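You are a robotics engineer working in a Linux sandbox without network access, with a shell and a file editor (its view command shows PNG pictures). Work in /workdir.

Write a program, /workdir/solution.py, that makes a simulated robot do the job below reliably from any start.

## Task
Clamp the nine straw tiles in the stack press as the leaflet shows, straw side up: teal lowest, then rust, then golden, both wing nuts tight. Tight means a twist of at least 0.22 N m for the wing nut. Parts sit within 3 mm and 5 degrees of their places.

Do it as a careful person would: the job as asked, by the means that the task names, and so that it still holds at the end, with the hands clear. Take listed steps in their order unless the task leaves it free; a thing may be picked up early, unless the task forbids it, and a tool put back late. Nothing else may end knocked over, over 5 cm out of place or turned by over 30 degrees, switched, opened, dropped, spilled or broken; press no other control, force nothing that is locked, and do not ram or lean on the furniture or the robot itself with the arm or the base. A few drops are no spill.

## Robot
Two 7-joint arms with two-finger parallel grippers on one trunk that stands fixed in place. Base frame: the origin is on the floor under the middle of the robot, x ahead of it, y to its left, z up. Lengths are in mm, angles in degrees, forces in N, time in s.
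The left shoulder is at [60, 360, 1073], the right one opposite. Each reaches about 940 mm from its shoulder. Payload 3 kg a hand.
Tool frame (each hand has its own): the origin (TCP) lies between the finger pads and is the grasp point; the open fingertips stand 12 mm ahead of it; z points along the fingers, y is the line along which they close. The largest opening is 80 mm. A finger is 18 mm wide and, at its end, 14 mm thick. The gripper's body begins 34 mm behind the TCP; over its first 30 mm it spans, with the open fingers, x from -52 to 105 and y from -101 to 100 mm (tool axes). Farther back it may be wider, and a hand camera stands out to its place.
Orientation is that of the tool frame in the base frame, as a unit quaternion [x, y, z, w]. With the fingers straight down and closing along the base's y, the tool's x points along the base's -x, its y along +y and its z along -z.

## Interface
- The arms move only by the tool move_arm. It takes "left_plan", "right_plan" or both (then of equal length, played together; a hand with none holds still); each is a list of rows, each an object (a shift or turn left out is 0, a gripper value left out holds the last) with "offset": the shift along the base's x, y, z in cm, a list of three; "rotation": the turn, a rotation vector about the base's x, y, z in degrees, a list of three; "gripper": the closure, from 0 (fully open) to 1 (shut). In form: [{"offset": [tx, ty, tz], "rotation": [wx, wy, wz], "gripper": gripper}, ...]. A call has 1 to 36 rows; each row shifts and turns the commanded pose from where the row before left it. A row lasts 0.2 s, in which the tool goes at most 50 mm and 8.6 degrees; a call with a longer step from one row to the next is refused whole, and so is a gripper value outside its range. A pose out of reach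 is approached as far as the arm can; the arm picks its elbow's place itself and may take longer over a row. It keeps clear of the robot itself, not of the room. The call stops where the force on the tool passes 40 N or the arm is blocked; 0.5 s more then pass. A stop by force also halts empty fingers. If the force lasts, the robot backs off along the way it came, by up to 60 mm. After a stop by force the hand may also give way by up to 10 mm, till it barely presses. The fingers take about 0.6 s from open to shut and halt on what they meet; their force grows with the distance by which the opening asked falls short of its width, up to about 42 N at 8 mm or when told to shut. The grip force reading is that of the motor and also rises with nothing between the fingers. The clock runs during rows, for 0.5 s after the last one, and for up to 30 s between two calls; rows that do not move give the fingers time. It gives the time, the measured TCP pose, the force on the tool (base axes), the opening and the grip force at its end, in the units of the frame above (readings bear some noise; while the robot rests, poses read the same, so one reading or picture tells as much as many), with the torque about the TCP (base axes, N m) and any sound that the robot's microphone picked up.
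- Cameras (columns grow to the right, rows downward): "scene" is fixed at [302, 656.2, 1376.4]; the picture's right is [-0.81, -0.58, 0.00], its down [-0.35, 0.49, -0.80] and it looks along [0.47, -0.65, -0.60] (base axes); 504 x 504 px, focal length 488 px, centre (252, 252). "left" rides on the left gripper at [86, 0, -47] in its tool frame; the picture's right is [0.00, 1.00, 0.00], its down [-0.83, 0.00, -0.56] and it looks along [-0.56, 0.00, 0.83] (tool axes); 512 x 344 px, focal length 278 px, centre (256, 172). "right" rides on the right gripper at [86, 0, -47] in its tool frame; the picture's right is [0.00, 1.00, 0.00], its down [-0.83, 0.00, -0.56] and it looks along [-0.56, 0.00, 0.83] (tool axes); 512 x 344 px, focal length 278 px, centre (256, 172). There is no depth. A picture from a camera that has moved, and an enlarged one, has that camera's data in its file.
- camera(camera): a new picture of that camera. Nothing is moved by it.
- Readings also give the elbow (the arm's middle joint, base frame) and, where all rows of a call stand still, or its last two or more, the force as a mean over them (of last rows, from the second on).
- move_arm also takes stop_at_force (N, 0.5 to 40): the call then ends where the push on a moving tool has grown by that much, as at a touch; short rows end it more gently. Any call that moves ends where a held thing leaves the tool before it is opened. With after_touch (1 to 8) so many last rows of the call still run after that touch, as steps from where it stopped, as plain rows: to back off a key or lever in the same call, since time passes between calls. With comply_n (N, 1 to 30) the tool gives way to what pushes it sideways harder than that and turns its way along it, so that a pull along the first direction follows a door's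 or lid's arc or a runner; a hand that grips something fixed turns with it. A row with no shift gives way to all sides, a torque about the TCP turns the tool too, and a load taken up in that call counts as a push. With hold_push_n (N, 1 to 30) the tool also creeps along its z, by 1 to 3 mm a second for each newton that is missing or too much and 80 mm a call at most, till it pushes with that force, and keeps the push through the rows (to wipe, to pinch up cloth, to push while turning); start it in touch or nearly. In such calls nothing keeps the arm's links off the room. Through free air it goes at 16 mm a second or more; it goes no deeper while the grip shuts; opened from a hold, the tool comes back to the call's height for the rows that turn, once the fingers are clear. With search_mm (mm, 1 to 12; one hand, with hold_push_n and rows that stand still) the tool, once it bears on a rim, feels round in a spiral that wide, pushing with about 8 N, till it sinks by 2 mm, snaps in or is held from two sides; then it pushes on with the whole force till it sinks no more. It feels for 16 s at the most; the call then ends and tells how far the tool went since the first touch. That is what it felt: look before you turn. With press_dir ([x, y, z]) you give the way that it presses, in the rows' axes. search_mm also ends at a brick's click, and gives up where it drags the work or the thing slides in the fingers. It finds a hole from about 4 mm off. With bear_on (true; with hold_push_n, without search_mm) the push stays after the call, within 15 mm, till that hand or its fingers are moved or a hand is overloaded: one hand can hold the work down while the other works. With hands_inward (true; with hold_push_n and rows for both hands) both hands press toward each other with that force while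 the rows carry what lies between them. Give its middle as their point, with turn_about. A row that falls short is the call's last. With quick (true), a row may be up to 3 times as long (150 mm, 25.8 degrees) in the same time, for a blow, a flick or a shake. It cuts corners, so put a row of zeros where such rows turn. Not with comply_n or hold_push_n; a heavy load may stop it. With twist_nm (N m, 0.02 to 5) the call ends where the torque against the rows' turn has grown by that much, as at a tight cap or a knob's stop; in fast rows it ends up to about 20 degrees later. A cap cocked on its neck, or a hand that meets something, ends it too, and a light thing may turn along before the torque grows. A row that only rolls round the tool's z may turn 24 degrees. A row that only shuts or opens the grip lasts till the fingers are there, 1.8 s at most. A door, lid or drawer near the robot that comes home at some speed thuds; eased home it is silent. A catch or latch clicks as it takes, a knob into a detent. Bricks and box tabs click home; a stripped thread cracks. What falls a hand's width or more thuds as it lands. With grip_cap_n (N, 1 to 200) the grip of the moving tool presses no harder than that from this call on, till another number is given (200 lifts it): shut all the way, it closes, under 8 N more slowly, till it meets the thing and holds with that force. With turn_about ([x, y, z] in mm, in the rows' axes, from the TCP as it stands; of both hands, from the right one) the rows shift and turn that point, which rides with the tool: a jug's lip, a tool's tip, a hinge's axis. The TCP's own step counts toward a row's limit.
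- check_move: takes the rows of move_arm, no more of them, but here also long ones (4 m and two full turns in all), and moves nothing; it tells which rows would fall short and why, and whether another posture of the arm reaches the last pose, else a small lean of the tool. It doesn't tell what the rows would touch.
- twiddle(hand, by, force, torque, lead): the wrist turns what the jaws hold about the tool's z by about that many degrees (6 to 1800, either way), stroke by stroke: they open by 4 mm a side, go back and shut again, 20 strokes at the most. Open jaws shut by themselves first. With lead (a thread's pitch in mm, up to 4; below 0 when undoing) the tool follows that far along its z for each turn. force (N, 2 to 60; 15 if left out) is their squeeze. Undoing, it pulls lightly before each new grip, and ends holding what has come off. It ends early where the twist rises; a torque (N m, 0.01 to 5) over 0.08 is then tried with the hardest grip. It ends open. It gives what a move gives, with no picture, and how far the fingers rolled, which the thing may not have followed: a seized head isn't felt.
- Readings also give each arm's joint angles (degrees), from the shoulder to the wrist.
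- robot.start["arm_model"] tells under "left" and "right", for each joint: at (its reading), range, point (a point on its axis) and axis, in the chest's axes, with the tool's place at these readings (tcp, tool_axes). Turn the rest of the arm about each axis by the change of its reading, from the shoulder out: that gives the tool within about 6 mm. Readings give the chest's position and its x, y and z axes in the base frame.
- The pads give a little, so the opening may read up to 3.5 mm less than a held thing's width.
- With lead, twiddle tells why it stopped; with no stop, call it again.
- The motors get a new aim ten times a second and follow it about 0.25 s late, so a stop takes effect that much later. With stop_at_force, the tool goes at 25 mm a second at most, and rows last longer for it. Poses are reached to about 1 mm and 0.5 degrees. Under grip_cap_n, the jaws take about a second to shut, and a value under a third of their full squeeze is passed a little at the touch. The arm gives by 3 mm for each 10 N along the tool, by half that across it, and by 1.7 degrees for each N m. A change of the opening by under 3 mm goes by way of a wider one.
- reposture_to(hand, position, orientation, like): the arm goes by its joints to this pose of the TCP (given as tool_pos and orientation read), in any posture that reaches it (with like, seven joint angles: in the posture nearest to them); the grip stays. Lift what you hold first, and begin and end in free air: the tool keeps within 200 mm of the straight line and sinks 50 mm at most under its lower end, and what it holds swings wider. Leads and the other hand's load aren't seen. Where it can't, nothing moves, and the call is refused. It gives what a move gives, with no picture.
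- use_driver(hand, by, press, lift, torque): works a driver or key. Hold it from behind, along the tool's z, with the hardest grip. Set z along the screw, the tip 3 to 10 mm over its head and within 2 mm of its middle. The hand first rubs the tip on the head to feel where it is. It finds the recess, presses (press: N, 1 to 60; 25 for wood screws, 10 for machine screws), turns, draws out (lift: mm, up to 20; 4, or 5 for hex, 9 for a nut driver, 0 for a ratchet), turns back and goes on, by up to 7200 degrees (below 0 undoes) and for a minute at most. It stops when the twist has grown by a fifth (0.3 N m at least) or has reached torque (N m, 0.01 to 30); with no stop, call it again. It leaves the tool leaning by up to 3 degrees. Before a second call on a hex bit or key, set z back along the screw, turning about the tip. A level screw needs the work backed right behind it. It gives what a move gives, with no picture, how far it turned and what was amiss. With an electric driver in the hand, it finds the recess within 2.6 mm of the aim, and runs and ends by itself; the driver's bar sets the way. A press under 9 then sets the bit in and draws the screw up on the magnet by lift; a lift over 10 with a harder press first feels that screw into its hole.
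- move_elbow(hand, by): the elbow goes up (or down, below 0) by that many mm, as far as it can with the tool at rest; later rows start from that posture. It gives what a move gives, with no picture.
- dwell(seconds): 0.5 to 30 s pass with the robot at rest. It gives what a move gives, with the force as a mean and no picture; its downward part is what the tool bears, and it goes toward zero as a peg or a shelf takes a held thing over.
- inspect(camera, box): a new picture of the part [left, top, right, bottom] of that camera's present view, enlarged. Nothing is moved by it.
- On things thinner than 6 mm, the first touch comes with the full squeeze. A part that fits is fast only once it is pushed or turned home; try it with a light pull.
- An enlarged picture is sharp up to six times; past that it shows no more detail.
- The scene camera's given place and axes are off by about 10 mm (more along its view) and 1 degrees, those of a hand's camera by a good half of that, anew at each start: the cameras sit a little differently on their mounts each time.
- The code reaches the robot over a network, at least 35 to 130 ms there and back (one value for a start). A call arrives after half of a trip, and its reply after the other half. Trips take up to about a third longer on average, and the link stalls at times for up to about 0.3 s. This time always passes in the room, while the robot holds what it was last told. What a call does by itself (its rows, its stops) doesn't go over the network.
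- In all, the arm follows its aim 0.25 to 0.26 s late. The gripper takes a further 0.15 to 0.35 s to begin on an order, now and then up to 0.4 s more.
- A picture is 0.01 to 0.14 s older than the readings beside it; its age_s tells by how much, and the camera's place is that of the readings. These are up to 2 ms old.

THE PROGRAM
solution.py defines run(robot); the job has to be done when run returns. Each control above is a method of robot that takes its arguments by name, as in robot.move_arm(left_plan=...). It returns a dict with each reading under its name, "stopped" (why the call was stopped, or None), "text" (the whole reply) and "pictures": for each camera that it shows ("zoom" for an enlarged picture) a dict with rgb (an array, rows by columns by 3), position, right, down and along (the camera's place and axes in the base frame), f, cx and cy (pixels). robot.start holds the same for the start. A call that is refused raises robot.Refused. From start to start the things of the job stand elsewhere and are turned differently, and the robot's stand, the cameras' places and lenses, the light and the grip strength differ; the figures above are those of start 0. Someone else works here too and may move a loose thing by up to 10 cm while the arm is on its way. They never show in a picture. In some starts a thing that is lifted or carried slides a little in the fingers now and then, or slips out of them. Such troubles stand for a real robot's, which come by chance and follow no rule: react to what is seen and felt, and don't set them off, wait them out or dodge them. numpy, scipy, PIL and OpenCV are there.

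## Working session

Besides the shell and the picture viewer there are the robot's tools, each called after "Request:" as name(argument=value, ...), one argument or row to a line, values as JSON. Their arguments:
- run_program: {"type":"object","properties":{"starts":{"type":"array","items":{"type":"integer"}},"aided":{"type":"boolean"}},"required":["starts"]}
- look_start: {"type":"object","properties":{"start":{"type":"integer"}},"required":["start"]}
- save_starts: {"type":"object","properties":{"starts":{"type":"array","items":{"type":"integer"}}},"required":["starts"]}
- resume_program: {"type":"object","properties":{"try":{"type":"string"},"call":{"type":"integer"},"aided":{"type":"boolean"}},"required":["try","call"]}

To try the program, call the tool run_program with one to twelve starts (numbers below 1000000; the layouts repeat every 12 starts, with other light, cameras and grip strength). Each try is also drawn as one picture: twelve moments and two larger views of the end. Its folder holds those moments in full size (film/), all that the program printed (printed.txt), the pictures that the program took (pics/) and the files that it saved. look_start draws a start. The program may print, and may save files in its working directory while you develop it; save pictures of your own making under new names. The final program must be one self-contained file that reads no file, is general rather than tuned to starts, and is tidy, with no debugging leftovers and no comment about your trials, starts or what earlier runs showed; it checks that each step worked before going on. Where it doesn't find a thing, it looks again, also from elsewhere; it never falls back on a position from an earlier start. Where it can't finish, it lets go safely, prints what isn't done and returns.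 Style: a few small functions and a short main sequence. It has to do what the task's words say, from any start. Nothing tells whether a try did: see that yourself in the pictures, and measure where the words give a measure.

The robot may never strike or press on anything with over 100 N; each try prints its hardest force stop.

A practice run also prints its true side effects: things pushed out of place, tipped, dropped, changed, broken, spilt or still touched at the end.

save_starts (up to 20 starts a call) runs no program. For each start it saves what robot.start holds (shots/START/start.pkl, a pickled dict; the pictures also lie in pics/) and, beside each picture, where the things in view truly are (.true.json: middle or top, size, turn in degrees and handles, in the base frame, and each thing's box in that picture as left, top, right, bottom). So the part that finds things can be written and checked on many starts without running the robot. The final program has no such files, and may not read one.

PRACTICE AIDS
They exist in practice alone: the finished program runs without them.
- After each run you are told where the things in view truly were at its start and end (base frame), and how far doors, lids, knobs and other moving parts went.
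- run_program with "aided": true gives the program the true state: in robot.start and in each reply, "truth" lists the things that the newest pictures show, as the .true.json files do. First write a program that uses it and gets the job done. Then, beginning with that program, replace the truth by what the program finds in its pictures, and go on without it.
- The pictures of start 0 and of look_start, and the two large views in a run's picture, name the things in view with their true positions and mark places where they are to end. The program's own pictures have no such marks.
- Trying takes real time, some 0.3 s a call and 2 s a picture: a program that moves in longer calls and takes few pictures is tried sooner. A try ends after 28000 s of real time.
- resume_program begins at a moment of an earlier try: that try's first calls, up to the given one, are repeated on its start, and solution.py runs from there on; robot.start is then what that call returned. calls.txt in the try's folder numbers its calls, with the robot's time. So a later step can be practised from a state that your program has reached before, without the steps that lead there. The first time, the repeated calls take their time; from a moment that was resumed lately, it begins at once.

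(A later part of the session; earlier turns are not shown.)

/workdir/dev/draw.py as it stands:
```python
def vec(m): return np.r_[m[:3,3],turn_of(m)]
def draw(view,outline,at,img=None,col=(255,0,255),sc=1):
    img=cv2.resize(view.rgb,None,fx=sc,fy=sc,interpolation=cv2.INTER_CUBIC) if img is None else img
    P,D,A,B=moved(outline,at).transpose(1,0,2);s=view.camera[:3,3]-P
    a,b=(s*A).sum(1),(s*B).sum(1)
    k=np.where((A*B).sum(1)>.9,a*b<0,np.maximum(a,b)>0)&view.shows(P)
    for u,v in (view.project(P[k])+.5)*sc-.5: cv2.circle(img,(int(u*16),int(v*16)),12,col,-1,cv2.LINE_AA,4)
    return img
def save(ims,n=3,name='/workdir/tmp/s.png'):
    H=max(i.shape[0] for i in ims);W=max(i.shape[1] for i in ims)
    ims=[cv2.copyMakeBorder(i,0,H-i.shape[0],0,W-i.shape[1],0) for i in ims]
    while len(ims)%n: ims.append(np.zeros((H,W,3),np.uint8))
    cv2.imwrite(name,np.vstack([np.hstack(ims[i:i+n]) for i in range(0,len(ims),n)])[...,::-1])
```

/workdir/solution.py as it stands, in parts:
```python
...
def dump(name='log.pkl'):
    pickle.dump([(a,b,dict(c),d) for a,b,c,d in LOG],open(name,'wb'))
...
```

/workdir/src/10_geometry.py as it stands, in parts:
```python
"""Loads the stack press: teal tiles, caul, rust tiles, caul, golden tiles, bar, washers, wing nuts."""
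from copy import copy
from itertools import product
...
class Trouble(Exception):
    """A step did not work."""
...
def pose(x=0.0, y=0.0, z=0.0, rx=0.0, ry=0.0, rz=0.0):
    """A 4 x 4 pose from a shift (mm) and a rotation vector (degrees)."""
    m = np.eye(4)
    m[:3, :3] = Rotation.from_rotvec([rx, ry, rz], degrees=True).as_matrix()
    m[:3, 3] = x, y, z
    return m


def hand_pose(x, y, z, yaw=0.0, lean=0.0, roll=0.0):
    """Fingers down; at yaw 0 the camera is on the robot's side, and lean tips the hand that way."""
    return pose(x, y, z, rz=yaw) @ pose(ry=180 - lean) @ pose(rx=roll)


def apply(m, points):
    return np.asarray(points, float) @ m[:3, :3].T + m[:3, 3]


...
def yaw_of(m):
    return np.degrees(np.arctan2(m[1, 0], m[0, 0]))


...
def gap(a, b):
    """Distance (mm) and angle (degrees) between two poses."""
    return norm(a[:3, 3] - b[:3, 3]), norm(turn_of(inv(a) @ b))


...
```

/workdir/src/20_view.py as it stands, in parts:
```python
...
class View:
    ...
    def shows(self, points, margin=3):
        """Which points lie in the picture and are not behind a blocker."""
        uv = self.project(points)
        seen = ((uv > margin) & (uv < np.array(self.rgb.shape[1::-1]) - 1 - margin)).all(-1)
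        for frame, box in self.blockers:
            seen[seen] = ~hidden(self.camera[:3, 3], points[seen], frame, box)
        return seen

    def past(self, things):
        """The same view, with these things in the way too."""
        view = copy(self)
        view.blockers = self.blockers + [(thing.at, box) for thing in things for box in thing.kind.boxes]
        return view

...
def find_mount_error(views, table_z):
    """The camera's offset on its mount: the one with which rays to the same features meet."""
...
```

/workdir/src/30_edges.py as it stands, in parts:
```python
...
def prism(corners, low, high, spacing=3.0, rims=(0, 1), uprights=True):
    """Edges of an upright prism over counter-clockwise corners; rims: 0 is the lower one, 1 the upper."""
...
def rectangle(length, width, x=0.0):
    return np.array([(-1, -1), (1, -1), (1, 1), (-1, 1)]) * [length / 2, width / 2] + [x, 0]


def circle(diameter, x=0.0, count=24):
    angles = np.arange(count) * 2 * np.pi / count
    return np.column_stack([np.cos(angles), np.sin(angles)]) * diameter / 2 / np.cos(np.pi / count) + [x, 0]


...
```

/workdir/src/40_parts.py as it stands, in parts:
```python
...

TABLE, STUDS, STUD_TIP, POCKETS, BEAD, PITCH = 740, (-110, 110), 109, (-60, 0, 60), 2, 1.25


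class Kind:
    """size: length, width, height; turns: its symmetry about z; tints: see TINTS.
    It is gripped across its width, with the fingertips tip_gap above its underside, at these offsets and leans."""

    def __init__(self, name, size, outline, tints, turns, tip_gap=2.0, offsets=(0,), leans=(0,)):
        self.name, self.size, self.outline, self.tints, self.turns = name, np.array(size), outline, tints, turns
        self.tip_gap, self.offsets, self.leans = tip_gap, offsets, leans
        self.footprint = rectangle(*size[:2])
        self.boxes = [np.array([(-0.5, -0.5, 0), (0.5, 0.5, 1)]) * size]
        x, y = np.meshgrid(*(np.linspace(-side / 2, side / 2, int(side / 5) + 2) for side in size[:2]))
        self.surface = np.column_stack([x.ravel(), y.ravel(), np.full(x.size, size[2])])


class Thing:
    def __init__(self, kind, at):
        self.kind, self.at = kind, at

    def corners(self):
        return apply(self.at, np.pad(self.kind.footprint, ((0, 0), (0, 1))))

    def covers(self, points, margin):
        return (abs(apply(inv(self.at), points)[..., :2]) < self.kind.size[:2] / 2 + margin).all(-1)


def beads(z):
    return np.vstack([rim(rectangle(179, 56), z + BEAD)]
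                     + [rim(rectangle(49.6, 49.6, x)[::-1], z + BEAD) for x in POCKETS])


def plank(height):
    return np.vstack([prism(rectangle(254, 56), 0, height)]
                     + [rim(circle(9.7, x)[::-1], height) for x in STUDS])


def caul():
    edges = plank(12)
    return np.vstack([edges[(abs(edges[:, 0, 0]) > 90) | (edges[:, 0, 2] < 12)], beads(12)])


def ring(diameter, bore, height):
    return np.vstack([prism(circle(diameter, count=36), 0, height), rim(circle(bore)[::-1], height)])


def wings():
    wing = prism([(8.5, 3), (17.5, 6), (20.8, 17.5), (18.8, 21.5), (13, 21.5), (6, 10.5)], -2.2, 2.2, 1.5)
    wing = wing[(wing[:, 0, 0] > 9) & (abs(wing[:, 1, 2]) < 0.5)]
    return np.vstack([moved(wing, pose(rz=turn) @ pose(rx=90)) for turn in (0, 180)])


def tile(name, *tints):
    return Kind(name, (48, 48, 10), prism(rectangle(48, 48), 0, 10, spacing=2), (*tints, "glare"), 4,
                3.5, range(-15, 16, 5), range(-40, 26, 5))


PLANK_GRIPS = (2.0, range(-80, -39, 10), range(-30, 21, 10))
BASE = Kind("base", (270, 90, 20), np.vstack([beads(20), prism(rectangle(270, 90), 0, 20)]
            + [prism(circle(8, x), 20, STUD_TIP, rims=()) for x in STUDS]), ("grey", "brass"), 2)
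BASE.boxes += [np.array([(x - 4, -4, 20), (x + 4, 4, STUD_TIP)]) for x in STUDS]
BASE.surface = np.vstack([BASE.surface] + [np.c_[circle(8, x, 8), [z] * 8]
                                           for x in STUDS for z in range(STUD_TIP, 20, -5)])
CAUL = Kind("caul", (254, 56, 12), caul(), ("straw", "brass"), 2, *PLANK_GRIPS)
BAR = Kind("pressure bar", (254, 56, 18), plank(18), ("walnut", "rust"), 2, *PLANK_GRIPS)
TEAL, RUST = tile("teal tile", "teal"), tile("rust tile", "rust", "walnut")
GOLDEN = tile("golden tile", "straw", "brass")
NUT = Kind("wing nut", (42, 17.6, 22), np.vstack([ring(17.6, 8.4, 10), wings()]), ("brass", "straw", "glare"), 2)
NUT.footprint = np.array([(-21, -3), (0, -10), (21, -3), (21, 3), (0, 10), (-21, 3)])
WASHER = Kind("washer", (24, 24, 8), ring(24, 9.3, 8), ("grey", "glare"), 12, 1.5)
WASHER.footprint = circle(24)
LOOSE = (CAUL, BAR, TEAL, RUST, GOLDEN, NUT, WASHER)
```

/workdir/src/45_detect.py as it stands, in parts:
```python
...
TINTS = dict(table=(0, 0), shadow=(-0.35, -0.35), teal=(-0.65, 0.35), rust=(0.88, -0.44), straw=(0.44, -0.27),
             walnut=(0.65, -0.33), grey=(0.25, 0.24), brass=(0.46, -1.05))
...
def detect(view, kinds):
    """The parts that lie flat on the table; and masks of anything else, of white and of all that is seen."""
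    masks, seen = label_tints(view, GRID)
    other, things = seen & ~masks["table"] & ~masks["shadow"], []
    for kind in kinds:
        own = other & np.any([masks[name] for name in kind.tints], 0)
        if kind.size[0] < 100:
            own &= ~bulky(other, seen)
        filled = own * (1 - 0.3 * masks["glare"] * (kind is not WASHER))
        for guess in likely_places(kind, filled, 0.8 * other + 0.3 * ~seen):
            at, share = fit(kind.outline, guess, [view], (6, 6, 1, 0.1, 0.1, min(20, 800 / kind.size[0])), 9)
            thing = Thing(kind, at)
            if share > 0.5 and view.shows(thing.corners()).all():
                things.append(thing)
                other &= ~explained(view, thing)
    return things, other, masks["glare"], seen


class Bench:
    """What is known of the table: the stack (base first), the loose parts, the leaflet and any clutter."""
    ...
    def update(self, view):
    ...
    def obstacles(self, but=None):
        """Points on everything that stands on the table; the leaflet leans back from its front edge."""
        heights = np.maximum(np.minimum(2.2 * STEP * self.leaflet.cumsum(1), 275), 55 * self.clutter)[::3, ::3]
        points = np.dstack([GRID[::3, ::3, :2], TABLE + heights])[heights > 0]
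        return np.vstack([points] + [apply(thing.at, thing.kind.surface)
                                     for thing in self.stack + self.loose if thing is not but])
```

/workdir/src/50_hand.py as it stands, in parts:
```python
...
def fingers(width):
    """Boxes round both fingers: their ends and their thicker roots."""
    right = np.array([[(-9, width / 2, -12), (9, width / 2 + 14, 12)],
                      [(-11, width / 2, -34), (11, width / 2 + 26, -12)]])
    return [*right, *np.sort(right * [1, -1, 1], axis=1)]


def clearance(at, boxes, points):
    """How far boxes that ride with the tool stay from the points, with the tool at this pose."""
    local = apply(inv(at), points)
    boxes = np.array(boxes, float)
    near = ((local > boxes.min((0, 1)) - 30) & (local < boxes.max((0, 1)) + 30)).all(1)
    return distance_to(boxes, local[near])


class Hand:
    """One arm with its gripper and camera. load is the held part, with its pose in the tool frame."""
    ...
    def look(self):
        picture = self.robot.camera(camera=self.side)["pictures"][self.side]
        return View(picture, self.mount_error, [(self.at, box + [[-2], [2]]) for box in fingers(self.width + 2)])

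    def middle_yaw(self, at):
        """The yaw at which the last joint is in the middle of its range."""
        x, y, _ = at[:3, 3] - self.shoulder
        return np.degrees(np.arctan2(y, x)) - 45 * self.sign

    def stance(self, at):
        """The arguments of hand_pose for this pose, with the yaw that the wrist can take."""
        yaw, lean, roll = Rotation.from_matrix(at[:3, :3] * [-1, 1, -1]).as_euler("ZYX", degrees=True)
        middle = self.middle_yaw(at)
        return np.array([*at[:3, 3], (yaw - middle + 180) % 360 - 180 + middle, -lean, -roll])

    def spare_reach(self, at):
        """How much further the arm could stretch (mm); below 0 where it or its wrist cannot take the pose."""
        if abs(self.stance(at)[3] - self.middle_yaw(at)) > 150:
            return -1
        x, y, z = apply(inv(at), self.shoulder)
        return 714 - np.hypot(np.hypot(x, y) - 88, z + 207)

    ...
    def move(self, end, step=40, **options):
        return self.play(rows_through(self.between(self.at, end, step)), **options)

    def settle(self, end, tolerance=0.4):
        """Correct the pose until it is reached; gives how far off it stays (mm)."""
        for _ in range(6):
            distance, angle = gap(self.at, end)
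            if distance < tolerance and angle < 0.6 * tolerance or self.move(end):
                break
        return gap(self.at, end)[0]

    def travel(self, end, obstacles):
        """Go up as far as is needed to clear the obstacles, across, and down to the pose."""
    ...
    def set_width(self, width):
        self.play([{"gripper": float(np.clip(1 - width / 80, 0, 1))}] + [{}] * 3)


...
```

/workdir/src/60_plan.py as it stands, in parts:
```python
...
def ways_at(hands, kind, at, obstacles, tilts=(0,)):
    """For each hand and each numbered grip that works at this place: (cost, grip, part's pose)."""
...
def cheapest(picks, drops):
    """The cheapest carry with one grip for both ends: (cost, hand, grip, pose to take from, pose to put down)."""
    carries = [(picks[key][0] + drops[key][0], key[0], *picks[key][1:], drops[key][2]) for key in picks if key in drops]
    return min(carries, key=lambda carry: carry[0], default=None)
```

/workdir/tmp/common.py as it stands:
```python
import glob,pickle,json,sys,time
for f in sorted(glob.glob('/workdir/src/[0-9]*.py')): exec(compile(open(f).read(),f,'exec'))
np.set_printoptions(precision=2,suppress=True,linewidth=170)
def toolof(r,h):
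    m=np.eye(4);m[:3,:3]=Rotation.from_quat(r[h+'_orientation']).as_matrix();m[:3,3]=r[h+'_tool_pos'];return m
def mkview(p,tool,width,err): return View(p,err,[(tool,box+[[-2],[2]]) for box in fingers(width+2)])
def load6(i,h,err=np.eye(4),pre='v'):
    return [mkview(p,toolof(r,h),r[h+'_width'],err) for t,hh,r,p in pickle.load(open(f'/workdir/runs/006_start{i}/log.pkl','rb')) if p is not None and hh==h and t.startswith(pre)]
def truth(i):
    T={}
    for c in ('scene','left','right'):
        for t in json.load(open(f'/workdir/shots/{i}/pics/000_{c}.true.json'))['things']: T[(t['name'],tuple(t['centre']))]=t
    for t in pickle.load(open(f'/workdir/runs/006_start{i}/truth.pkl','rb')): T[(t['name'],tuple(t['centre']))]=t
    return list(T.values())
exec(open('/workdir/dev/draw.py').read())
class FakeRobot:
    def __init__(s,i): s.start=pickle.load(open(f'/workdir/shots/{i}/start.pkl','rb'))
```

View /workdir/tmp/s.png

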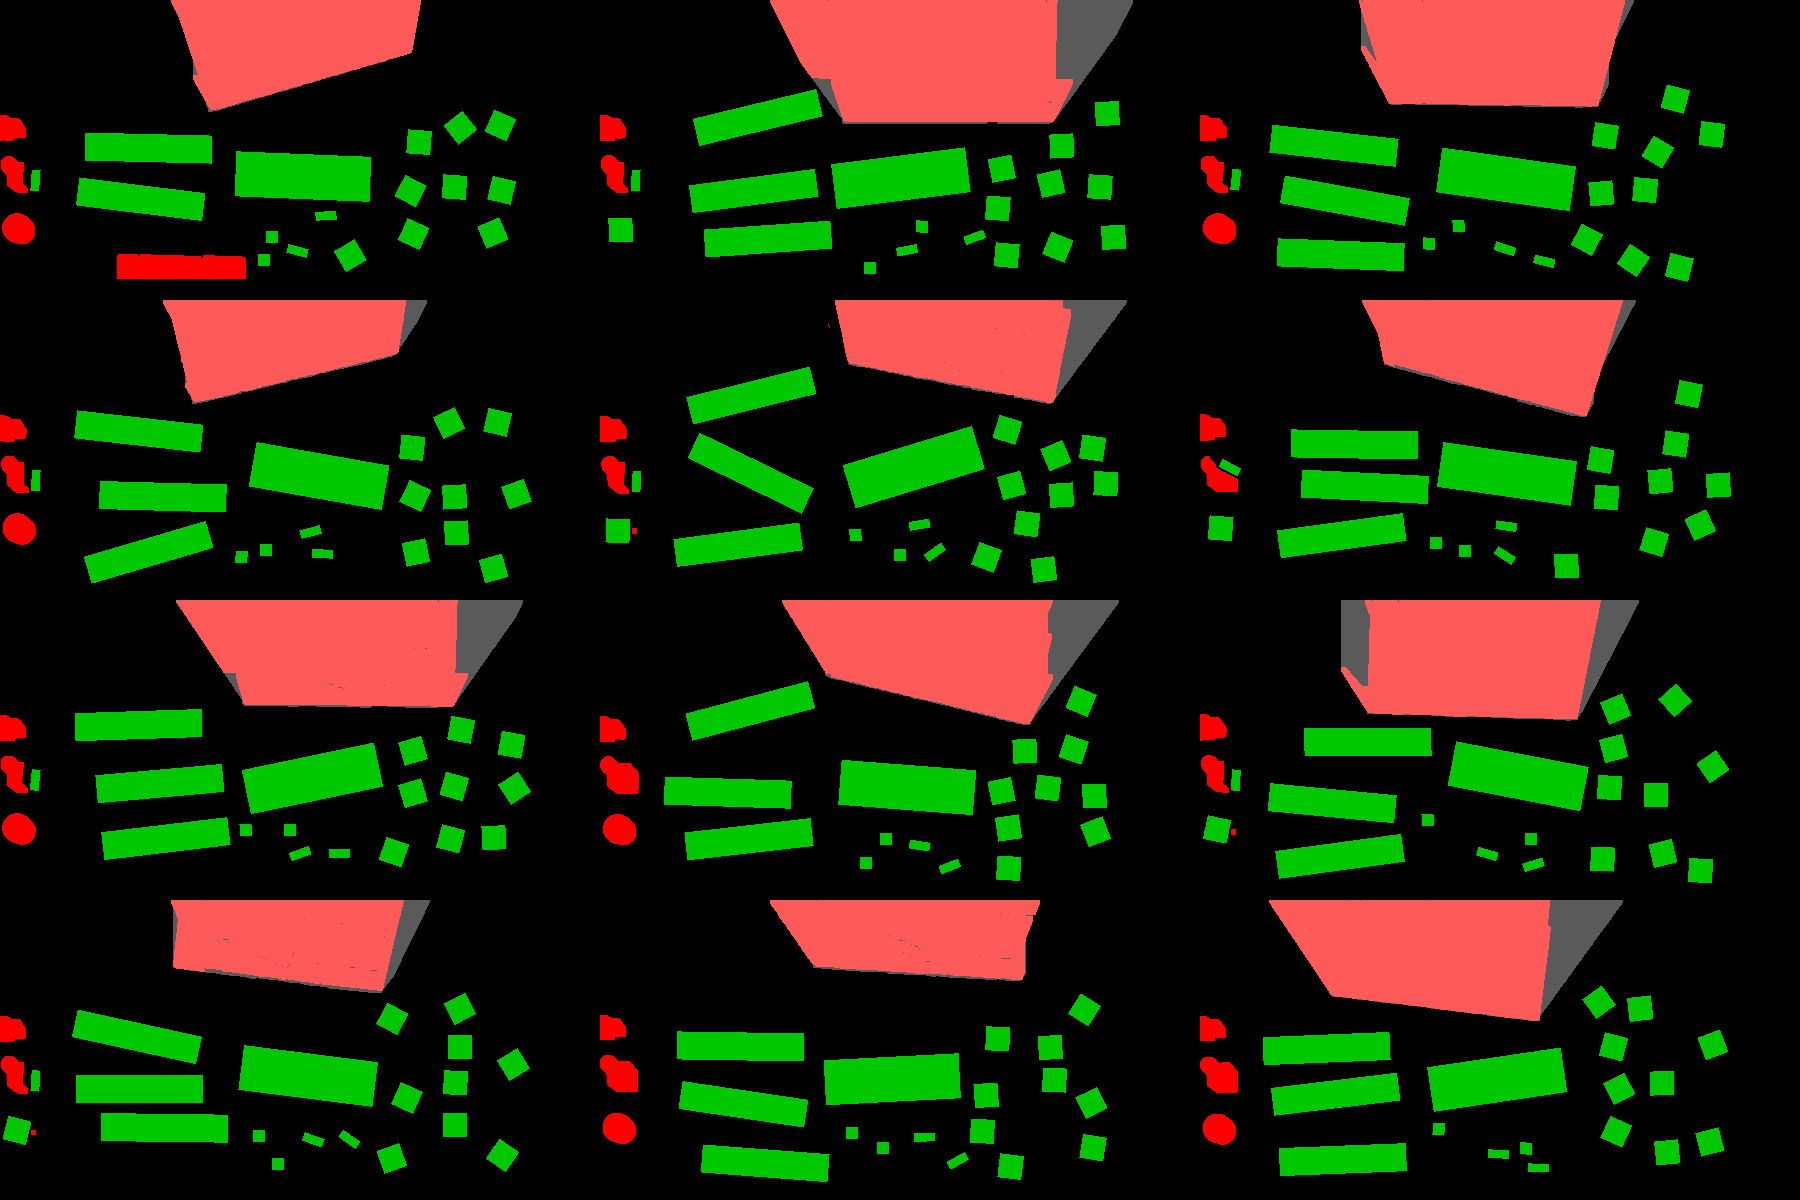

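```bash
cd /workdir; cat > tmp/p2.py <<'EOF'
exec(open('/workdir/tmp/common.py').read())
B=pickle.load(open('tmp/B.pkl','rb'));K={k.name:k for k in (BASE,)+LOOSE}
def bench(i):
    b=Bench();th,b.clutter,b.leaflet=B[i];th=[Thing(K[n],a) for n,a in th];b.stack=th[:1];b.loose=[t for t in th[1:] if t.at[1,3]<450]
    return b
steps=[(TEAL,x,20) for x in (60,0,-60)]+[(CAUL,0,30)]+[(RUST,x,42) for x in (60,0,-60)]+[(CAUL,0,52)]+[(GOLDEN,x,64) for x in (60,0,-60)]+[(BAR,0,74)]+[(WASHER,x,92) for x in STUDS]+[(NUT,x,100) for x in STUDS]
for i in map(int,sys.argv[1].split(',')):
    b=bench(i);r=FakeRobot(i);hands=[Hand(r,'left'),Hand(r,'right')];o=[];t0=time.time()
    for kind,x,z in steps:
        goal=b.stack[0].at@pose(x,0,z)
        drops=ways_at(hands,kind,goal,b.obstacles(),(0,-3,3,-6,6) if kind.turns==4 else (0,))
        c=[(cheapest(ways_at(hands,kind,t.at,b.obstacles(t)),drops),t) for t in b.loose if t.kind is kind]
        if not c: o.append('none');continue
        good=[x for x in c if x[0]]
        if good:
            (cost,h,g,p,d),t=min(good,key=lambda x:x[0][0]);s=h.stance(d@g)
            o.append('%s%s:%d(u%d l%d r%d)'%(kind.name[0],h.side[0].upper(),cost,apply(g,[0,0,12])[0].round(),s[4].round(),s[5].round()))
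        else:
            t=c[0][1];o.append('%s:**drops%d picks%d**'%(kind.name[0],len(drops),len(ways_at(hands,kind,t.at,b.obstacles(t)))))
        b.loose.remove(t);b.stack.append(Thing(kind,goal))
    print(i,round(time.time()-t0),' '.join(o))
EOF
(python3 tmp/p2.py 0,1,2,3,4,5 > tmp/a.txt & python3 tmp/p2.py 6,7,8,9,10,11 > tmp/b.txt; wait); cat tmp/a.txt tmp/b.txt
```

```text
0 34 tL:8(u0 l0 r0) tR:23(u10 l0 r3) tR:18(u0 l10 r0) cL:8(u-60 l0 r0) rR:14(u-5 l25 r0) rR:20(u15 l5 r0) rR:12(u5 l15 r0) none gR:13(u0 l25 r0) gR:12(u0 l5 r0) gR:10(u0 l-5 r0) pL:8(u-60 l0 r0) wR:13(u0 l0 r0) wL:20(u0 l0 r0) wR:8(u0 l0 r0) w:**drops1 picks0**
1 37 tL:13(u-5 l5 r0) tR:21(u15 l0 r3) tR:38(u10 l-25 r6) cL:8(u-60 l0 r0) rR:15(u0 l25 r0) rR:20(u0 l-5 r3) rR:10(u0 l10 r0) cL:8(u-60 l0 r0) gR:14(u0 l25 r0) gR:13(u0 l0 r0) g:**drops102 picks6** p:**drops43 picks0** wR:8(u0 l0 r0) wL:9(u0 l0 r0) wR:8(u0 l0 r0) wL:22(u0 l0 r0)
2 29 tL:10(u0 l5 r0) tR:20(u10 l0 r3) t:**drops60 picks21** cL:8(u-60 l0 r0) rR:12(u0 l20 r0) rR:16(u15 l5 r0) rR:8(u0 l0 r0) cL:8(u-60 l0 r0) gR:12(u0 l20 r0) gR:13(u-5 l5 r0) gR:12(u5 l-10 r0) pL:9(u-60 l0 r0) wR:8(u0 l0 r0) wL:8(u0 l0 r0) wR:8(u0 l0 r0) wL:16(u0 l0 r0)
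3 37 tR:12(u0 l20 r0) tR:17(u10 l0 r0) tR:20(u0 l10 r0) cL:16(u-60 l10 r0) rR:12(u0 l20 r0) rR:14(u10 l0 r0) rR:13(u5 l15 r0) cL:14(u-60 l10 r0) gR:12(u0 l15 r0) gR:8(u0 l0 r0) gR:9(u0 l5 r0) p:**drops34 picks0** wR:8(u0 l0 r0) wL:9(u0 l0 r0) wR:14(u0 l0 r0) w:**drops1 picks0**
4 34 tL:10(u-10 l0 r0) tR:21(u0 l-10 r-3) tR:18(u0 l0 r3) cL:10(u-70 l0 r0) rR:20(u-15 l25 r0) rR:20(u0 l-10 r-3) rR:16(u0 l0 r3) cL:10(u-60 l0 r0) gR:18(u-15 l15 r0) gR:18(u0 l0 r3) g:**drops90 picks0** p:**drops25 picks0** wR:13(u0 l0 r0) wL:8(u0 l0 r0) wR:14(u0 l0 r0) w:**drops1 picks0**
5 25 tL:13(u0 l5 r0) tR:26(u10 l0 r6) t:**drops49 picks11** cL:11(u-60 l10 r0) rR:14(u-5 l25 r0) rR:21(u15 l5 r0) rR:13(u0 l0 r0) cL:12(u-60 l10 r0) gR:13(u0 l25 r0) gR:12(u0 l5 r0) gR:8(u0 l0 r0) pL:11(u-60 l10 r0) wR:8(u0 l0 r0) wL:8(u0 l0 r0) wR:8(u0 l0 r0) w:**drops1 picks0**
6 35 tL:10(u0 l5 r0) tR:11(u0 l-10 r0) tR:9(u0 l0 r0) cL:8(u-60 l0 r0) rR:12(u0 l20 r0) rR:12(u0 l-5 r0) rR:10(u0 l10 r0) cL:8(u-60 l0 r0) gR:11(u0 l15 r0) gR:8(u0 l0 r0) g:**drops114 picks0** p:**drops45 picks0** wR:11(u0 l0 r0) wL:11(u0 l0 r0) wR:8(u0 l0 r0) wL:9(u0 l0 r0)
7 33 tR:12(u0 l20 r0) tR:11(u15 l0 r0) t:**drops73 picks0** cL:8(u-60 l0 r0) rR:12(u0 l20 r0) rR:10(u0 l-5 r0) rR:8(u0 l0 r0) cL:8(u-60 l0 r0) gL:9(u0 l5 r0) gR:8(u0 l0 r0) gR:10(u0 l5 r0) p:**drops51 picks0** wR:8(u0 l0 r0) wL:12(u0 l0 r0) wR:10(u0 l0 r0) w:**drops1 picks0**
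8 28 tR:12(u0 l20 r0) tR:16(u10 l0 r0) t:**drops47 picks1** cL:16(u-60 l10 r0) rR:12(u0 l20 r0) rR:18(u10 l0 r0) rR:29(u15 l-20 r3) cL:14(u-60 l10 r0) gR:12(u0 l20 r0) gR:8(u0 l0 r0) gR:9(u0 l0 r0) pL:15(u-60 l10 r0) wR:8(u0 l0 r0) wL:9(u0 l0 r0) wR:8(u0 l0 r0) wL:10(u0 l0 r0)
9 32 tL:11(u0 l5 r0) tR:22(u10 l0 r3) t:**drops55 picks8** cL:21(u-60 l10 r0) rR:13(u0 l25 r0) rR:18(u15 l5 r0) rR:8(u0 l0 r0) cL:10(u-60 l10 r0) gR:13(u0 l25 r0) gR:11(u-10 l0 r0) gR:35(u15 l-20 r6) pL:14(u-60 l10 r0) wR:8(u0 l0 r0) wL:8(u0 l0 r0) w:**drops1 picks0** w:**drops1 picks0**
10 37 tL:13(u-5 l5 r0) tR:26(u10 l0 r6) t:**drops59 picks37** cL:8(u-60 l0 r0) rR:17(u0 l25 r0) rR:23(u10 l0 r3) rR:8(u0 l0 r0) cL:8(u-60 l0 r0) gL:9(u0 l5 r0) gR:15(u-15 l5 r0) gR:15(u0 l-5 r0) pL:8(u-60 l0 r0) wR:8(u0 l0 r0) wL:8(u0 l0 r0) wR:9(u0 l0 r0) w:**drops1 picks0**
11 29 tR:17(u0 l25 r0) tR:22(u15 l0 r3) tR:34(u5 l-25 r7) cL:8(u-60 l0 r0) rR:16(u0 l25 r0) rR:19(u0 l-5 r3) r:**drops95 picks0** cL:8(u-60 l0 r0) gR:14(u0 l25 r0) gR:13(u0 l0 r0) gR:9(u0 l5 r0) pL:8(u-60 l0 r0) wR:10(u0 l0 r0) w:**drops1 picks0** wR:8(u0 l0 r0) wL:8(u0 l0 r0)
```

```bash
cd /workdir
python3 - <<'EOF'
s=open('src/40_parts.py').read()
a=s.index('class Kind');b=s.index('class Thing')
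s=s[:a]+'''Grip = namedtuple("Grip", "cost tool span")  # tool: the tool's pose in the part's frame; span: between the fingers


def grips(span, tip_gap, offsets=(0,), leans=(0,), yaw=0):
    """Grips with the fingertips tip_gap above the part's underside, at these offsets along it."""
    return [Grip(abs(lean) / 5 + abs(offset - np.mean(offsets)) / 5 + yaw / 10,
                 hand_pose(offset, 0, tip_gap + 9 * abs(np.sin(np.radians(lean))), yaw, lean) @ pose(z=-12), span)
            for offset, lean in product(offsets, leans)]


class Kind:
    """size: length, width, height; turns: its symmetry about z; tints: see TINTS."""

    def __init__(self, name, size, outline, tints, turns, grips=(), footprint=None):
        self.name, self.size, self.outline = name, np.array(size), outline
        self.tints, self.turns, self.grips = tints, turns, grips
        self.footprint = rectangle(*size[:2]) if footprint is None else np.array(footprint)
        self.boxes = [np.array([(-0.5, -0.5, 0), (0.5, 0.5, 1)]) * size]
        shares = np.linspace(0, 1, int(size[1] / 8) + 2)
        border = rim(self.footprint, size[2], 4)[:, 0]
        self.surface = np.vstack([border * [1, share, 1] for share in shares])


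'''+s[b:]
a=s.index('def tile(')
s=s[:a]+'''def tile(name, *tints):
    return Kind(name, (48, 48, 10), prism(rectangle(48, 48), 0, 10, spacing=2), (*tints, "glare"), 4,
                grips(48, 3.5, range(-15, 16, 5), range(-40, 26, 5)))


PLANK_GRIPS = grips(56, 2, range(-80, -39, 10), range(-30, 21, 10))
BASE = Kind("base", (270, 90, 20), np.vstack([beads(20), prism(rectangle(270, 90), 0, 20)]
            + [prism(circle(8, x), 20, STUD_TIP, rims=()) for x in STUDS]), ("grey", "brass"), 2)
BASE.boxes += [np.array([(x - 4, -4, 20), (x + 4, 4, STUD_TIP)]) for x in STUDS]
BASE.surface = np.vstack([BASE.surface] + [np.c_[circle(8, x, 8), [z] * 8]
                                           for x in STUDS for z in range(STUD_TIP, 20, -5)])
CAUL = Kind("caul", (254, 56, 12), caul(), ("straw", "brass"), 2, PLANK_GRIPS)
BAR = Kind("pressure bar", (254, 56, 18), plank(18), ("walnut", "rust"), 2, PLANK_GRIPS)
TEAL, RUST = tile("teal tile", "teal"), tile("rust tile", "rust", "walnut")
GOLDEN = tile("golden tile", "straw", "brass")
NUT = Kind("wing nut", (42, 17.6, 22), np.vstack([ring(17.6, 8.4, 10), wings()]), ("brass", "straw", "glare"), 2,
           grips(17.6, 2) + grips(42, 8, yaw=90), [(-21, -3), (0, -10), (21, -3), (21, 3), (0, 10), (-21, 3)])
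WASHER = Kind("washer", (24, 24, 8), ring(24, 9.3, 8), ("grey", "glare"), 12, grips(24, 1.5), circle(24))
LOOSE = (CAUL, BAR, TEAL, RUST, GOLDEN, NUT, WASHER)
'''
s=s.replace('(-110, 110), 109, (-60, 0, 60)','(110, -110), 109, (60, 0, -60)')
open('src/40_parts.py','w').write(s)
s=open('src/10_geometry.py').read()
s=s.replace('from copy import copy','from collections import namedtuple\nfrom copy import copy')
open('src/10_geometry.py','w').write(s)
s=open('src/45_detect.py').read()
s=s.replace("if share > 0.5 and view.shows(thing.corners()).all():","if share > 0.5 and view.shows(thing.corners()).all() and at[1, 3] < 480:")
open('src/45_detect.py','w').write(s)
EOF
cat > src/60_plan.py <<'EOF'


# ---------------------------------------------------------------- choosing grips

OPEN_BY = 10
Way = namedtuple("Way", "cost at")  # at: the one of the part's like poses to which the grip is fitted
Carry = namedtuple("Carry", "cost hand grip thing start end")


def best_way(hand, kind, grip, at, obstacles, tilts):
    """The cheapest way for the hand to hold a part at this place, if there is any."""
    boxes, ways = GRIPPER + fingers(grip.span + OPEN_BY), []
    for turn, tilt in product(np.arange(kind.turns) * 360 / kind.turns, tilts):
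        part = at @ pose(rz=turn) @ pose(z=0.5 * kind.size[1] * np.radians(abs(tilt)), rx=tilt)
        tool = part @ grip.tool
        spare = hand.spare_reach(tool)
        room = clearance(tool, boxes, obstacles) if spare >= 0 else 0
        if room > 1.5:
            twist = abs(hand.stance(tool)[3] - hand.middle_yaw(tool))
            ways.append(Way(40 / min(room, 10) + max(0, 12 - spare) / 2 + 3 * abs(tilt) + twist / 100, part))
    return min(ways, key=lambda way: way.cost, default=None)


def ways_at(hands, kind, at, obstacles, tilts=(0,)):
    """The best way for each hand and each numbered grip that works at this place."""
    obstacles = obstacles[(obstacles[:, 2] > at[2, 3] + 3) & (norm(obstacles[:, :2] - at[:2, 3], axis=1) < 300)]
    ways = {(hand, number): best_way(hand, kind, grip, at, obstacles, tilts)
            for hand in hands if norm(at[:3, 3] - hand.shoulder) < 1050 for number, grip in enumerate(kind.grips)}
    return {key: way for key, way in ways.items() if way}


def cheapest(thing, starts, ends):
    """The cheapest carry with a hand and a grip that work at both ends, if there is any."""
    carries = []
    for (hand, number), start in starts.items():
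        if (hand, number) in ends:
            grip, end = thing.kind.grips[number], ends[hand, number]
            carries.append(Carry(grip.cost + start.cost + end.cost, hand, grip, thing, start.at, end.at))
    return min(carries, key=lambda carry: carry.cost, default=None)
EOF
cat > src/70_actions.py <<'EOF'


# ---------------------------------------------------------------- the work

HOVER = 45


class Fitter:
    """The two hands at work on the bench."""

    def __init__(self, robot):
        self.bench = Bench()
        self.left, self.right = self.hands = Hand(robot, "left"), Hand(robot, "right")

    def park(self, hand):
        home = hand_pose(500, 400 * hand.sign, 1030)
        if gap(hand.at, home)[0] > 20:
            hand.travel(home, self.bench.obstacles())

    def go(self, hand, end):
        """Take the hand to this pose, with the other one out of its way."""
        self.park(self.right if hand is self.left else self.left)
        hand.travel(end, self.bench.obstacles())

    def calibrate(self, hand):
        """Find how the hand's camera sits on its mount, from pictures of the press taken from all round."""
        views, s = [], hand.sign
        hand.set_width(80)
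        for stance in [(640, 60 * s, 1030), (650, 40 * s, 900, 0, 20), (720, 30 * s, 930, 70 * s, -15),
                       (710, 70 * s, 930, 0, -10, 15 * s), (740, 90 * s, 910, -90 * s, 10),
                       (760, 90 * s, 920, -130 * s, -20)]:
            self.go(hand, hand_pose(*stance))
            views.append(hand.look())
        hand.mount_error, matches = find_mount_error(views, TABLE)
        for view in views:
            view.camera = view.stated @ hand.mount_error
        bases = detect(views[0], [BASE])[0]
        if matches < 60 or not bases:
            raise Trouble("the press was not found")
        at, _ = fit(BASE.outline, bases[0].at, views, (3, 3, 4, 0.05, 0.05, 1), 5)
        self.bench.stack = [Thing(BASE, pose(*at[:3, 3], rz=yaw_of(at) % 180))]
        self.bench.update(views[0])

    def survey(self, hand, x, y):
        hand.set_width(80)
        self.go(hand, hand_pose(x, y, 1080))
        self.bench.update(hand.look())

    def refit(self, view, thing, spread, reach):
        """Where the view shows a thing that is about at its known place, and how well."""
        others = [other for other in self.bench.stack + self.bench.loose if other is not thing]
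        return fit(thing.kind.outline, thing.at, [view.past(others)], spread, reach)

    def take(self, carry):
        hand, grip, thing = carry.hand, carry.grip, carry.thing
        hand.set_width(grip.span + OPEN_BY)
        self.go(hand, pose(z=HOVER) @ carry.start @ grip.tool)
        thing.at = carry.start
        thing.at, share = self.refit(hand.look(), thing, (5, 5, 3, 0.1, 0.1, 200 / thing.kind.size[0]), 7)
        self.bench.loose.remove(thing)
        if share < 0.6:
            raise Trouble(f"the {thing.kind.name} is not where it was")
        tool = thing.at @ grip.tool
        hand.settle(pose(z=thing.kind.size[2] + 4) @ tool, 0.7)
        if hand.move(tool, 5, stop_at_force=5):
            raise Trouble("the fingers met something")
        hand.settle(tool, 0.6)
        hand.set_width(0)
        if not -4.5 < hand.width - grip.span < 2:
            raise Trouble(f"the {thing.kind.name} was missed")
        held = inv(thing.at) @ hand.at
        hand.load = Thing(thing.kind, inv(grip.tool + np.outer(np.eye(4)[0], np.eye(4)[3]) * (held - grip.tool)[0, 3]
                                          + np.outer(np.eye(4)[2], np.eye(4)[3]) * (held - grip.tool)[2, 3]))
        hand.move(pose(z=HOVER) @ hand.at, 15)

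    def check_load(self, hand, view):
        load = hand.load
        at, share = fit(load.kind.outline, hand.at @ load.at, [view], (4, 0.5, 3, 0.5, 4, 0.5), 6)
        if share < 0.5:
            raise Trouble(f"the {load.kind.name} is lost")
        load.at = inv(hand.at) @ at
        return Thing(load.kind, at)
EOF
cat > dev/hooks.py <<'EOF'


# ---- dev hooks
import pickle, time, sys, os
exec(open('/workdir/dev/draw.py').read())
np.set_printoptions(precision=1, suppress=True, linewidth=200)
DEV = dict(n=0, clock=0.0, log=open('dev.txt', 'w', buffering=1))
def log(*a, echo=False):
    print('%6.1f' % DEV['clock'], *a, file=DEV['log'])
    if echo: print('%6.1f' % DEV['clock'], *a)
def caller(skip=('play', 'move', 'settle', 'travel', 'go', 'refit', '_play', '_fit', '<listcomp>', '<genexpr>')):
    f = sys._getframe(2); last = ''
    while f.f_code.co_name in skip: last = f.f_code.co_name; f = f.f_back
    return f.f_code.co_name + '.' + last
_note0, _play0, _fit0 = Hand.note, Hand.play, fit
def _note(self, reply):
    DEV['clock'] = reply.get('clock', DEV['clock']); self.reply = reply
    return _note0(self, reply)
def _play(self, rows, **o):
    stop = _play0(self, rows, **o)
    log(self.side[0], caller(), len(rows), o or '', self.stance(self.at), 'w', self.width, 'F', self.force, 'M', self.moment.round(2).tolist(), (stop or '')[:150])
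    return stop
def _fit(outline, guess, views, spread, reach, *a, **k):
    at, share = _fit0(outline, guess, views, spread, reach, *a, **k)
    who = caller()
    if not who.startswith('detect'):
        DEV['n'] += 1
        log('  fit', DEV['n'], who, 'change', vec(inv(guess) @ at).round(2).tolist(), 'share %.2f' % share, 'at', vec(at))
        cv2.imwrite('fit%03d.jpg' % DEV['n'], draw(views[0], outline, at, sc=2)[..., ::-1], [1, 85])
        pickle.dump((outline, guess, [(v.rgb, v.f, v.centre, v.camera, v.blockers) for v in views], spread, reach, at, share, who), open('fit%03d.pkl' % DEV['n'], 'wb'))
    return at, share
Hand.note, Hand.play, fit = _note, _play, _fit
def save_state(F, name='state.pkl'):
    b = F.bench; T = lambda ts: [(t.kind.name, t.at) for t in ts]
    pickle.dump((T(b.stack), T(b.loose), b.clutter, b.leaflet, [(h.mount_error, T([h.load] if h.load else [])) for h in F.hands]), open(name, 'wb'))
def load_state(F, name):
    K = {k.name: k for k in (BASE,) + LOOSE}; T = lambda ts: [Thing(K[n], a) for n, a in ts]; b = F.bench
    s, l, b.clutter, b.leaflet, hs = pickle.load(open(name, 'rb')); b.stack, b.loose = T(s), T(l)
    for h, (e, ld) in zip(F.hands, hs): h.mount_error = e; h.load = (T(ld) or [None])[0]
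EOF
cat > dev/build.sh <<'EOF'
#!/bin/bash
cd /workdir; cat src/[0-9]*.py "$@" > solution.py; python3 -m py_compile solution.py && wc -l solution.py
EOF
chmod +x dev/build.sh
cat > dev/e5.py <<'EOF'

def run(robot):
    F = Fitter(robot); b = F.bench
    for h in F.hands:
        F.calibrate(h); log(h.side, vec(h.mount_error), vec(b.stack[0].at), echo=True)
        F.survey(h, 590, 280 * h.sign)
    log([sum(t.kind is k for t in b.loose) for k in LOOSE], echo=True)
    save_state(F)
    # probe the corridor over the right stud
    h = F.right; base = b.stack[0].at
    h.set_width(58)
    for sx in (50,):
        tool = base @ pose(-110 + sx, 0, 20 + 13) @ hand_pose(0, 0, 0)
        F.go(h, pose(z=45) @ tool)
        st = h.move(tool, 3, stop_at_force=3); log('probe', sx, h.at[2, 3] - base[2, 3], st, echo=True)
        h.move(pose(z=45) @ h.at)
    for sx in (30, 45, 62):
        tool = base @ pose(-110, 0, 15) @ pose(rz=140) @ hand_pose(sx, 0, 0)
    save_state(F)
    # first tile
    kind = TEAL; goal = base @ pose(-60, 0, 20)
    ends = ways_at([h], kind, goal, b.obstacles())
    carry = min(filter(None, [cheapest(t, ways_at([h], kind, t.at, b.obstacles(t)), ends) for t in b.loose if t.kind is kind]), key=lambda c: c.cost)
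    F.take(carry)
    F.check_load(h, h.look())
    F.go(h, pose(z=HOVER) @ carry.end @ inv(h.load.at))
    v = h.look(); held = F.check_load(h, v)
    at, share = F.refit(v.past([held]), b.stack[0], (3, 3, 3, .1, .1, 1), 5)
    end = at @ inv(base) @ carry.end @ inv(h.load.at)
    log('settle', h.settle(pose(z=5) @ end, .3), echo=True)
    v = h.look(); held = F.check_load(h, v)
    at2, share = F.refit(v.past([held]), b.stack[0], (3, 3, 3, .1, .1, 1), 5)
    log('held in base', vec(inv(at2) @ held.at), echo=True)
    st = h.move(pose(z=-3) @ end, 1, stop_at_force=3); log('lowered', vec(inv(end) @ h.at), h.force, st, echo=True)
    h.set_width(58); h.load = None
    h.move(pose(z=HOVER) @ h.at, 15)
    v = h.look(); t = Thing(kind, at @ inv(base) @ goal); b.stack.append(t)
    ta, _ = F.refit(v, t, (3, 3, 2, 2, 2, 4), 5)
    at3, share = F.refit(v, b.stack[0], (3, 3, 3, .1, .1, 1), 5)
    log('tile in base', vec(inv(at3) @ ta), echo=True)
    save_state(F)
EOF
dev/build.sh dev/hooks.py dev/e5.py
```

```text
764 solution.py
```

Request:
run_program(
  starts=[0,7],
)

```text
start 0: the program ran to its end; ended at 137 s after 65 calls; force stops 0; side effects: none; picture: runs/007_start0/film.png
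truly, at the start (base frame, mm): iron press base middle [776.0, -7.0, 795.0], turned -92.0 degrees; teal straw tile middle [756.0, -310.0, 745.0], turned -94.0 degrees; teal straw tile middle [618.0, -102.0, 745.0], turned -59.0 degrees; teal straw tile middle [880.0, -401.0, 745.0], turned -113.0 degrees; beaded caul middle [589.0, 235.0, 747.0], turned -92.0 degrees; rust straw tile middle [663.0, -387.0, 745.0], turned -67.0 degrees; rust straw tile middle [662.0, -229.0, 745.0], turned -114.0 degrees; rust straw tile middle [875.0, -321.0, 745.0], turned -51.0 degrees; beaded caul middle [731.0, 317.0, 747.0], turned -97.0 degrees; golden straw tile middle [846.0, -239.0, 745.0], turned -94.0 degrees; golden straw tile middle [748.0, -222.0, 745.0], turned -117.0 degrees; golden straw tile middle [749.0, -404.0, 745.0], turned -103.0 degrees; dark pressure bar middle [833.0, 302.0, 749.0], turned -91.0 degrees; thick washer middle [609.0, 70.0, 744.0], turned -81.0 degrees; thick washer middle [655.0, 54.0, 744.0], turned -91.0 degrees; wing nut middle [627.0, 3.0, 751.0], turned -104.0 degrees
truly, at the end (base frame, mm): iron press base middle [776.0, -7.0, 795.0], turned -92.0 degrees; teal straw tile middle [774.0, -66.0, 767.0], turned -92.0 degrees; teal straw tile middle [618.0, -102.0, 745.0], turned -59.0 degrees; beaded caul middle [589.0, 235.0, 747.0], turned -92.0 degrees; beaded caul middle [731.0, 317.0, 747.0], turned -97.0 degrees; dark pressure bar middle [833.0, 302.0, 749.0], turned -91.0 degrees; thick washer middle [609.0, 70.0, 744.0], turned -81.0 degrees; thick washer middle [655.0, 54.0, 744.0], turned -91.0 degrees; wing nut middle [627.0, 3.0, 751.0], turned -104.0 degrees; wing nut middle [697.0, -54.0, 751.0], turned -87.0 degrees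; stack press leaflet middle [1061.0, 5.0, 873.0], turned -73.0 degrees; crank wheel middle [670.0, 560.0, 760.0], turned -90.0 degrees; thumb screw middle [770.0, 550.0, 766.0], turned 180.0 degrees; screw block middle [770.0, 550.0, 752.0], turned -90.0 degrees; locking peg middle [758.0, 655.0, 749.0], turned -90.0 degrees
  19.6 left [8.1 6.6 8.8 0.5 0.1 0.5] [775.7  -7.  739.7   0.    0.   87.4]
  65.8 right [ 0.  -1.5  4.2  0.8  0.  -0.2] [776.4  -6.7 742.2   0.    0.   87.5]
  84.3 [2, 1, 3, 3, 3, 2, 2]
 100.8 probe 50 33.806010698605064 None
 131.1 settle 0.8820100136359909
 131.1 held in base [-61.6  -0.8  25.6  -0.1   1.2   0.4]
 133.1 lowered [-0.7 -0.2 -1.2  0.1  0.2 -0.2] [-0.4  0.4 -0.7] stopped in row 5 (right hand): the force on the tool changed by as much as was asked; the commanded pose now lies on the row's line, as far along as the tool got
 136.6 tile in base [-60.7  -0.2  21.8  -0.2  -0.2   0. ]

start 7: the program ran to its end; ended at 140 s after 65 calls; force stops 0; side effects: none; picture: runs/007_start7/film.png
truly, at the start (base frame, mm): iron press base middle [754.0, -15.0, 795.0], turned -95.0 degrees; teal straw tile middle [752.0, -296.0, 745.0], turned -98.0 degrees; teal straw tile middle [673.0, -217.0, 745.0], turned -82.0 degrees; teal straw tile middle [925.0, -363.0, 745.0], turned -113.0 degrees; beaded caul middle [651.0, 301.0, 747.0], turned -84.0 degrees; rust straw tile middle [666.0, -392.0, 745.0], turned -69.0 degrees; rust straw tile middle [746.0, -204.0, 745.0], turned -79.0 degrees; rust straw tile middle [829.0, -348.0, 745.0], turned -108.0 degrees; beaded caul middle [744.0, 343.0, 747.0], turned -92.0 degrees; golden straw tile middle [826.0, -251.0, 745.0], turned -87.0 degrees; golden straw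 tile middle [593.0, -218.0, 745.0], turned -94.0 degrees; golden straw tile middle [737.0, -390.0, 745.0], turned -89.0 degrees; dark pressure bar middle [909.0, 298.0, 749.0], turned -75.0 degrees; thick washer middle [604.0, 67.0, 744.0], turned -100.0 degrees; thick washer middle [652.0, 26.0, 744.0], turned -84.0 degrees; wing nut middle [638.0, -40.0, 751.0], turned -99.0 degrees
truly, at the end (base frame, mm): iron press base middle [754.0, -15.0, 795.0], turned -95.0 degrees; teal straw tile middle [749.0, -75.0, 767.0], turned -95.0 degrees; teal straw tile middle [673.0, -217.0, 745.0], turned -82.0 degrees; teal straw tile middle [925.0, -363.0, 745.0], turned -113.0 degrees; beaded caul middle [651.0, 301.0, 747.0], turned -84.0 degrees; rust straw tile middle [746.0, -204.0, 745.0], turned -79.0 degrees; beaded caul middle [744.0, 343.0, 747.0], turned -92.0 degrees; golden straw tile middle [826.0, -251.0, 745.0], turned -87.0 degrees; golden straw tile middle [593.0, -218.0, 745.0], turned -94.0 degrees; dark pressure bar middle [909.0, 298.0, 749.0], turned -75.0 degrees; thick washer middle [604.0, 67.0, 744.0], turned -100.0 degrees; thick washer middle [652.0, 26.0, 744.0], turned -84.0 degrees; wing nut middle [638.0, -40.0, 751.0], turned -99.0 degrees; wing nut middle [597.0, -100.0, 751.0], turned -69.0 degrees; stack press leaflet middle [1025.0, -81.0, 873.0], turned -104.0 degrees; crank wheel middle [670.0, 560.0, 760.0], turned -90.0 degrees
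  19.6 left [-3.2 -2.3  4.   0.8 -0.4  0.1] [753.8 -15.5 740.9   0.    0.   85.4]
  65.5 right [ 3.9 -1.3  5.4  0.3 -0.5  0.6] [754.1 -15.3 741.5   0.    0.   85.3]
  85.5 [2, 1, 3, 3, 3, 2, 2]
 100.4 probe 50 34.52177653486524 stopped in row 17 (right hand): the force on the tool changed by as much as was asked; the commanded pose now lies on the row's line, as far along as the tool got
 133.8 settle 0.20614321290941529
 133.8 held in base [-61.5   0.   24.4   0.3   1.2  -0.1]
 135.9 lowered [ 0.4  0.5 -2.8  0.  -0.5  0.4] [ 0.  -0.4  0. ] stopped in row 5 (right hand): the force on the tool changed by as much as was asked; the commanded pose now lies on the row's line, as far along as the tool got
 139.5 tile in base [-60.4   0.4  21.4  -0.6  -0.2   0.1]
```

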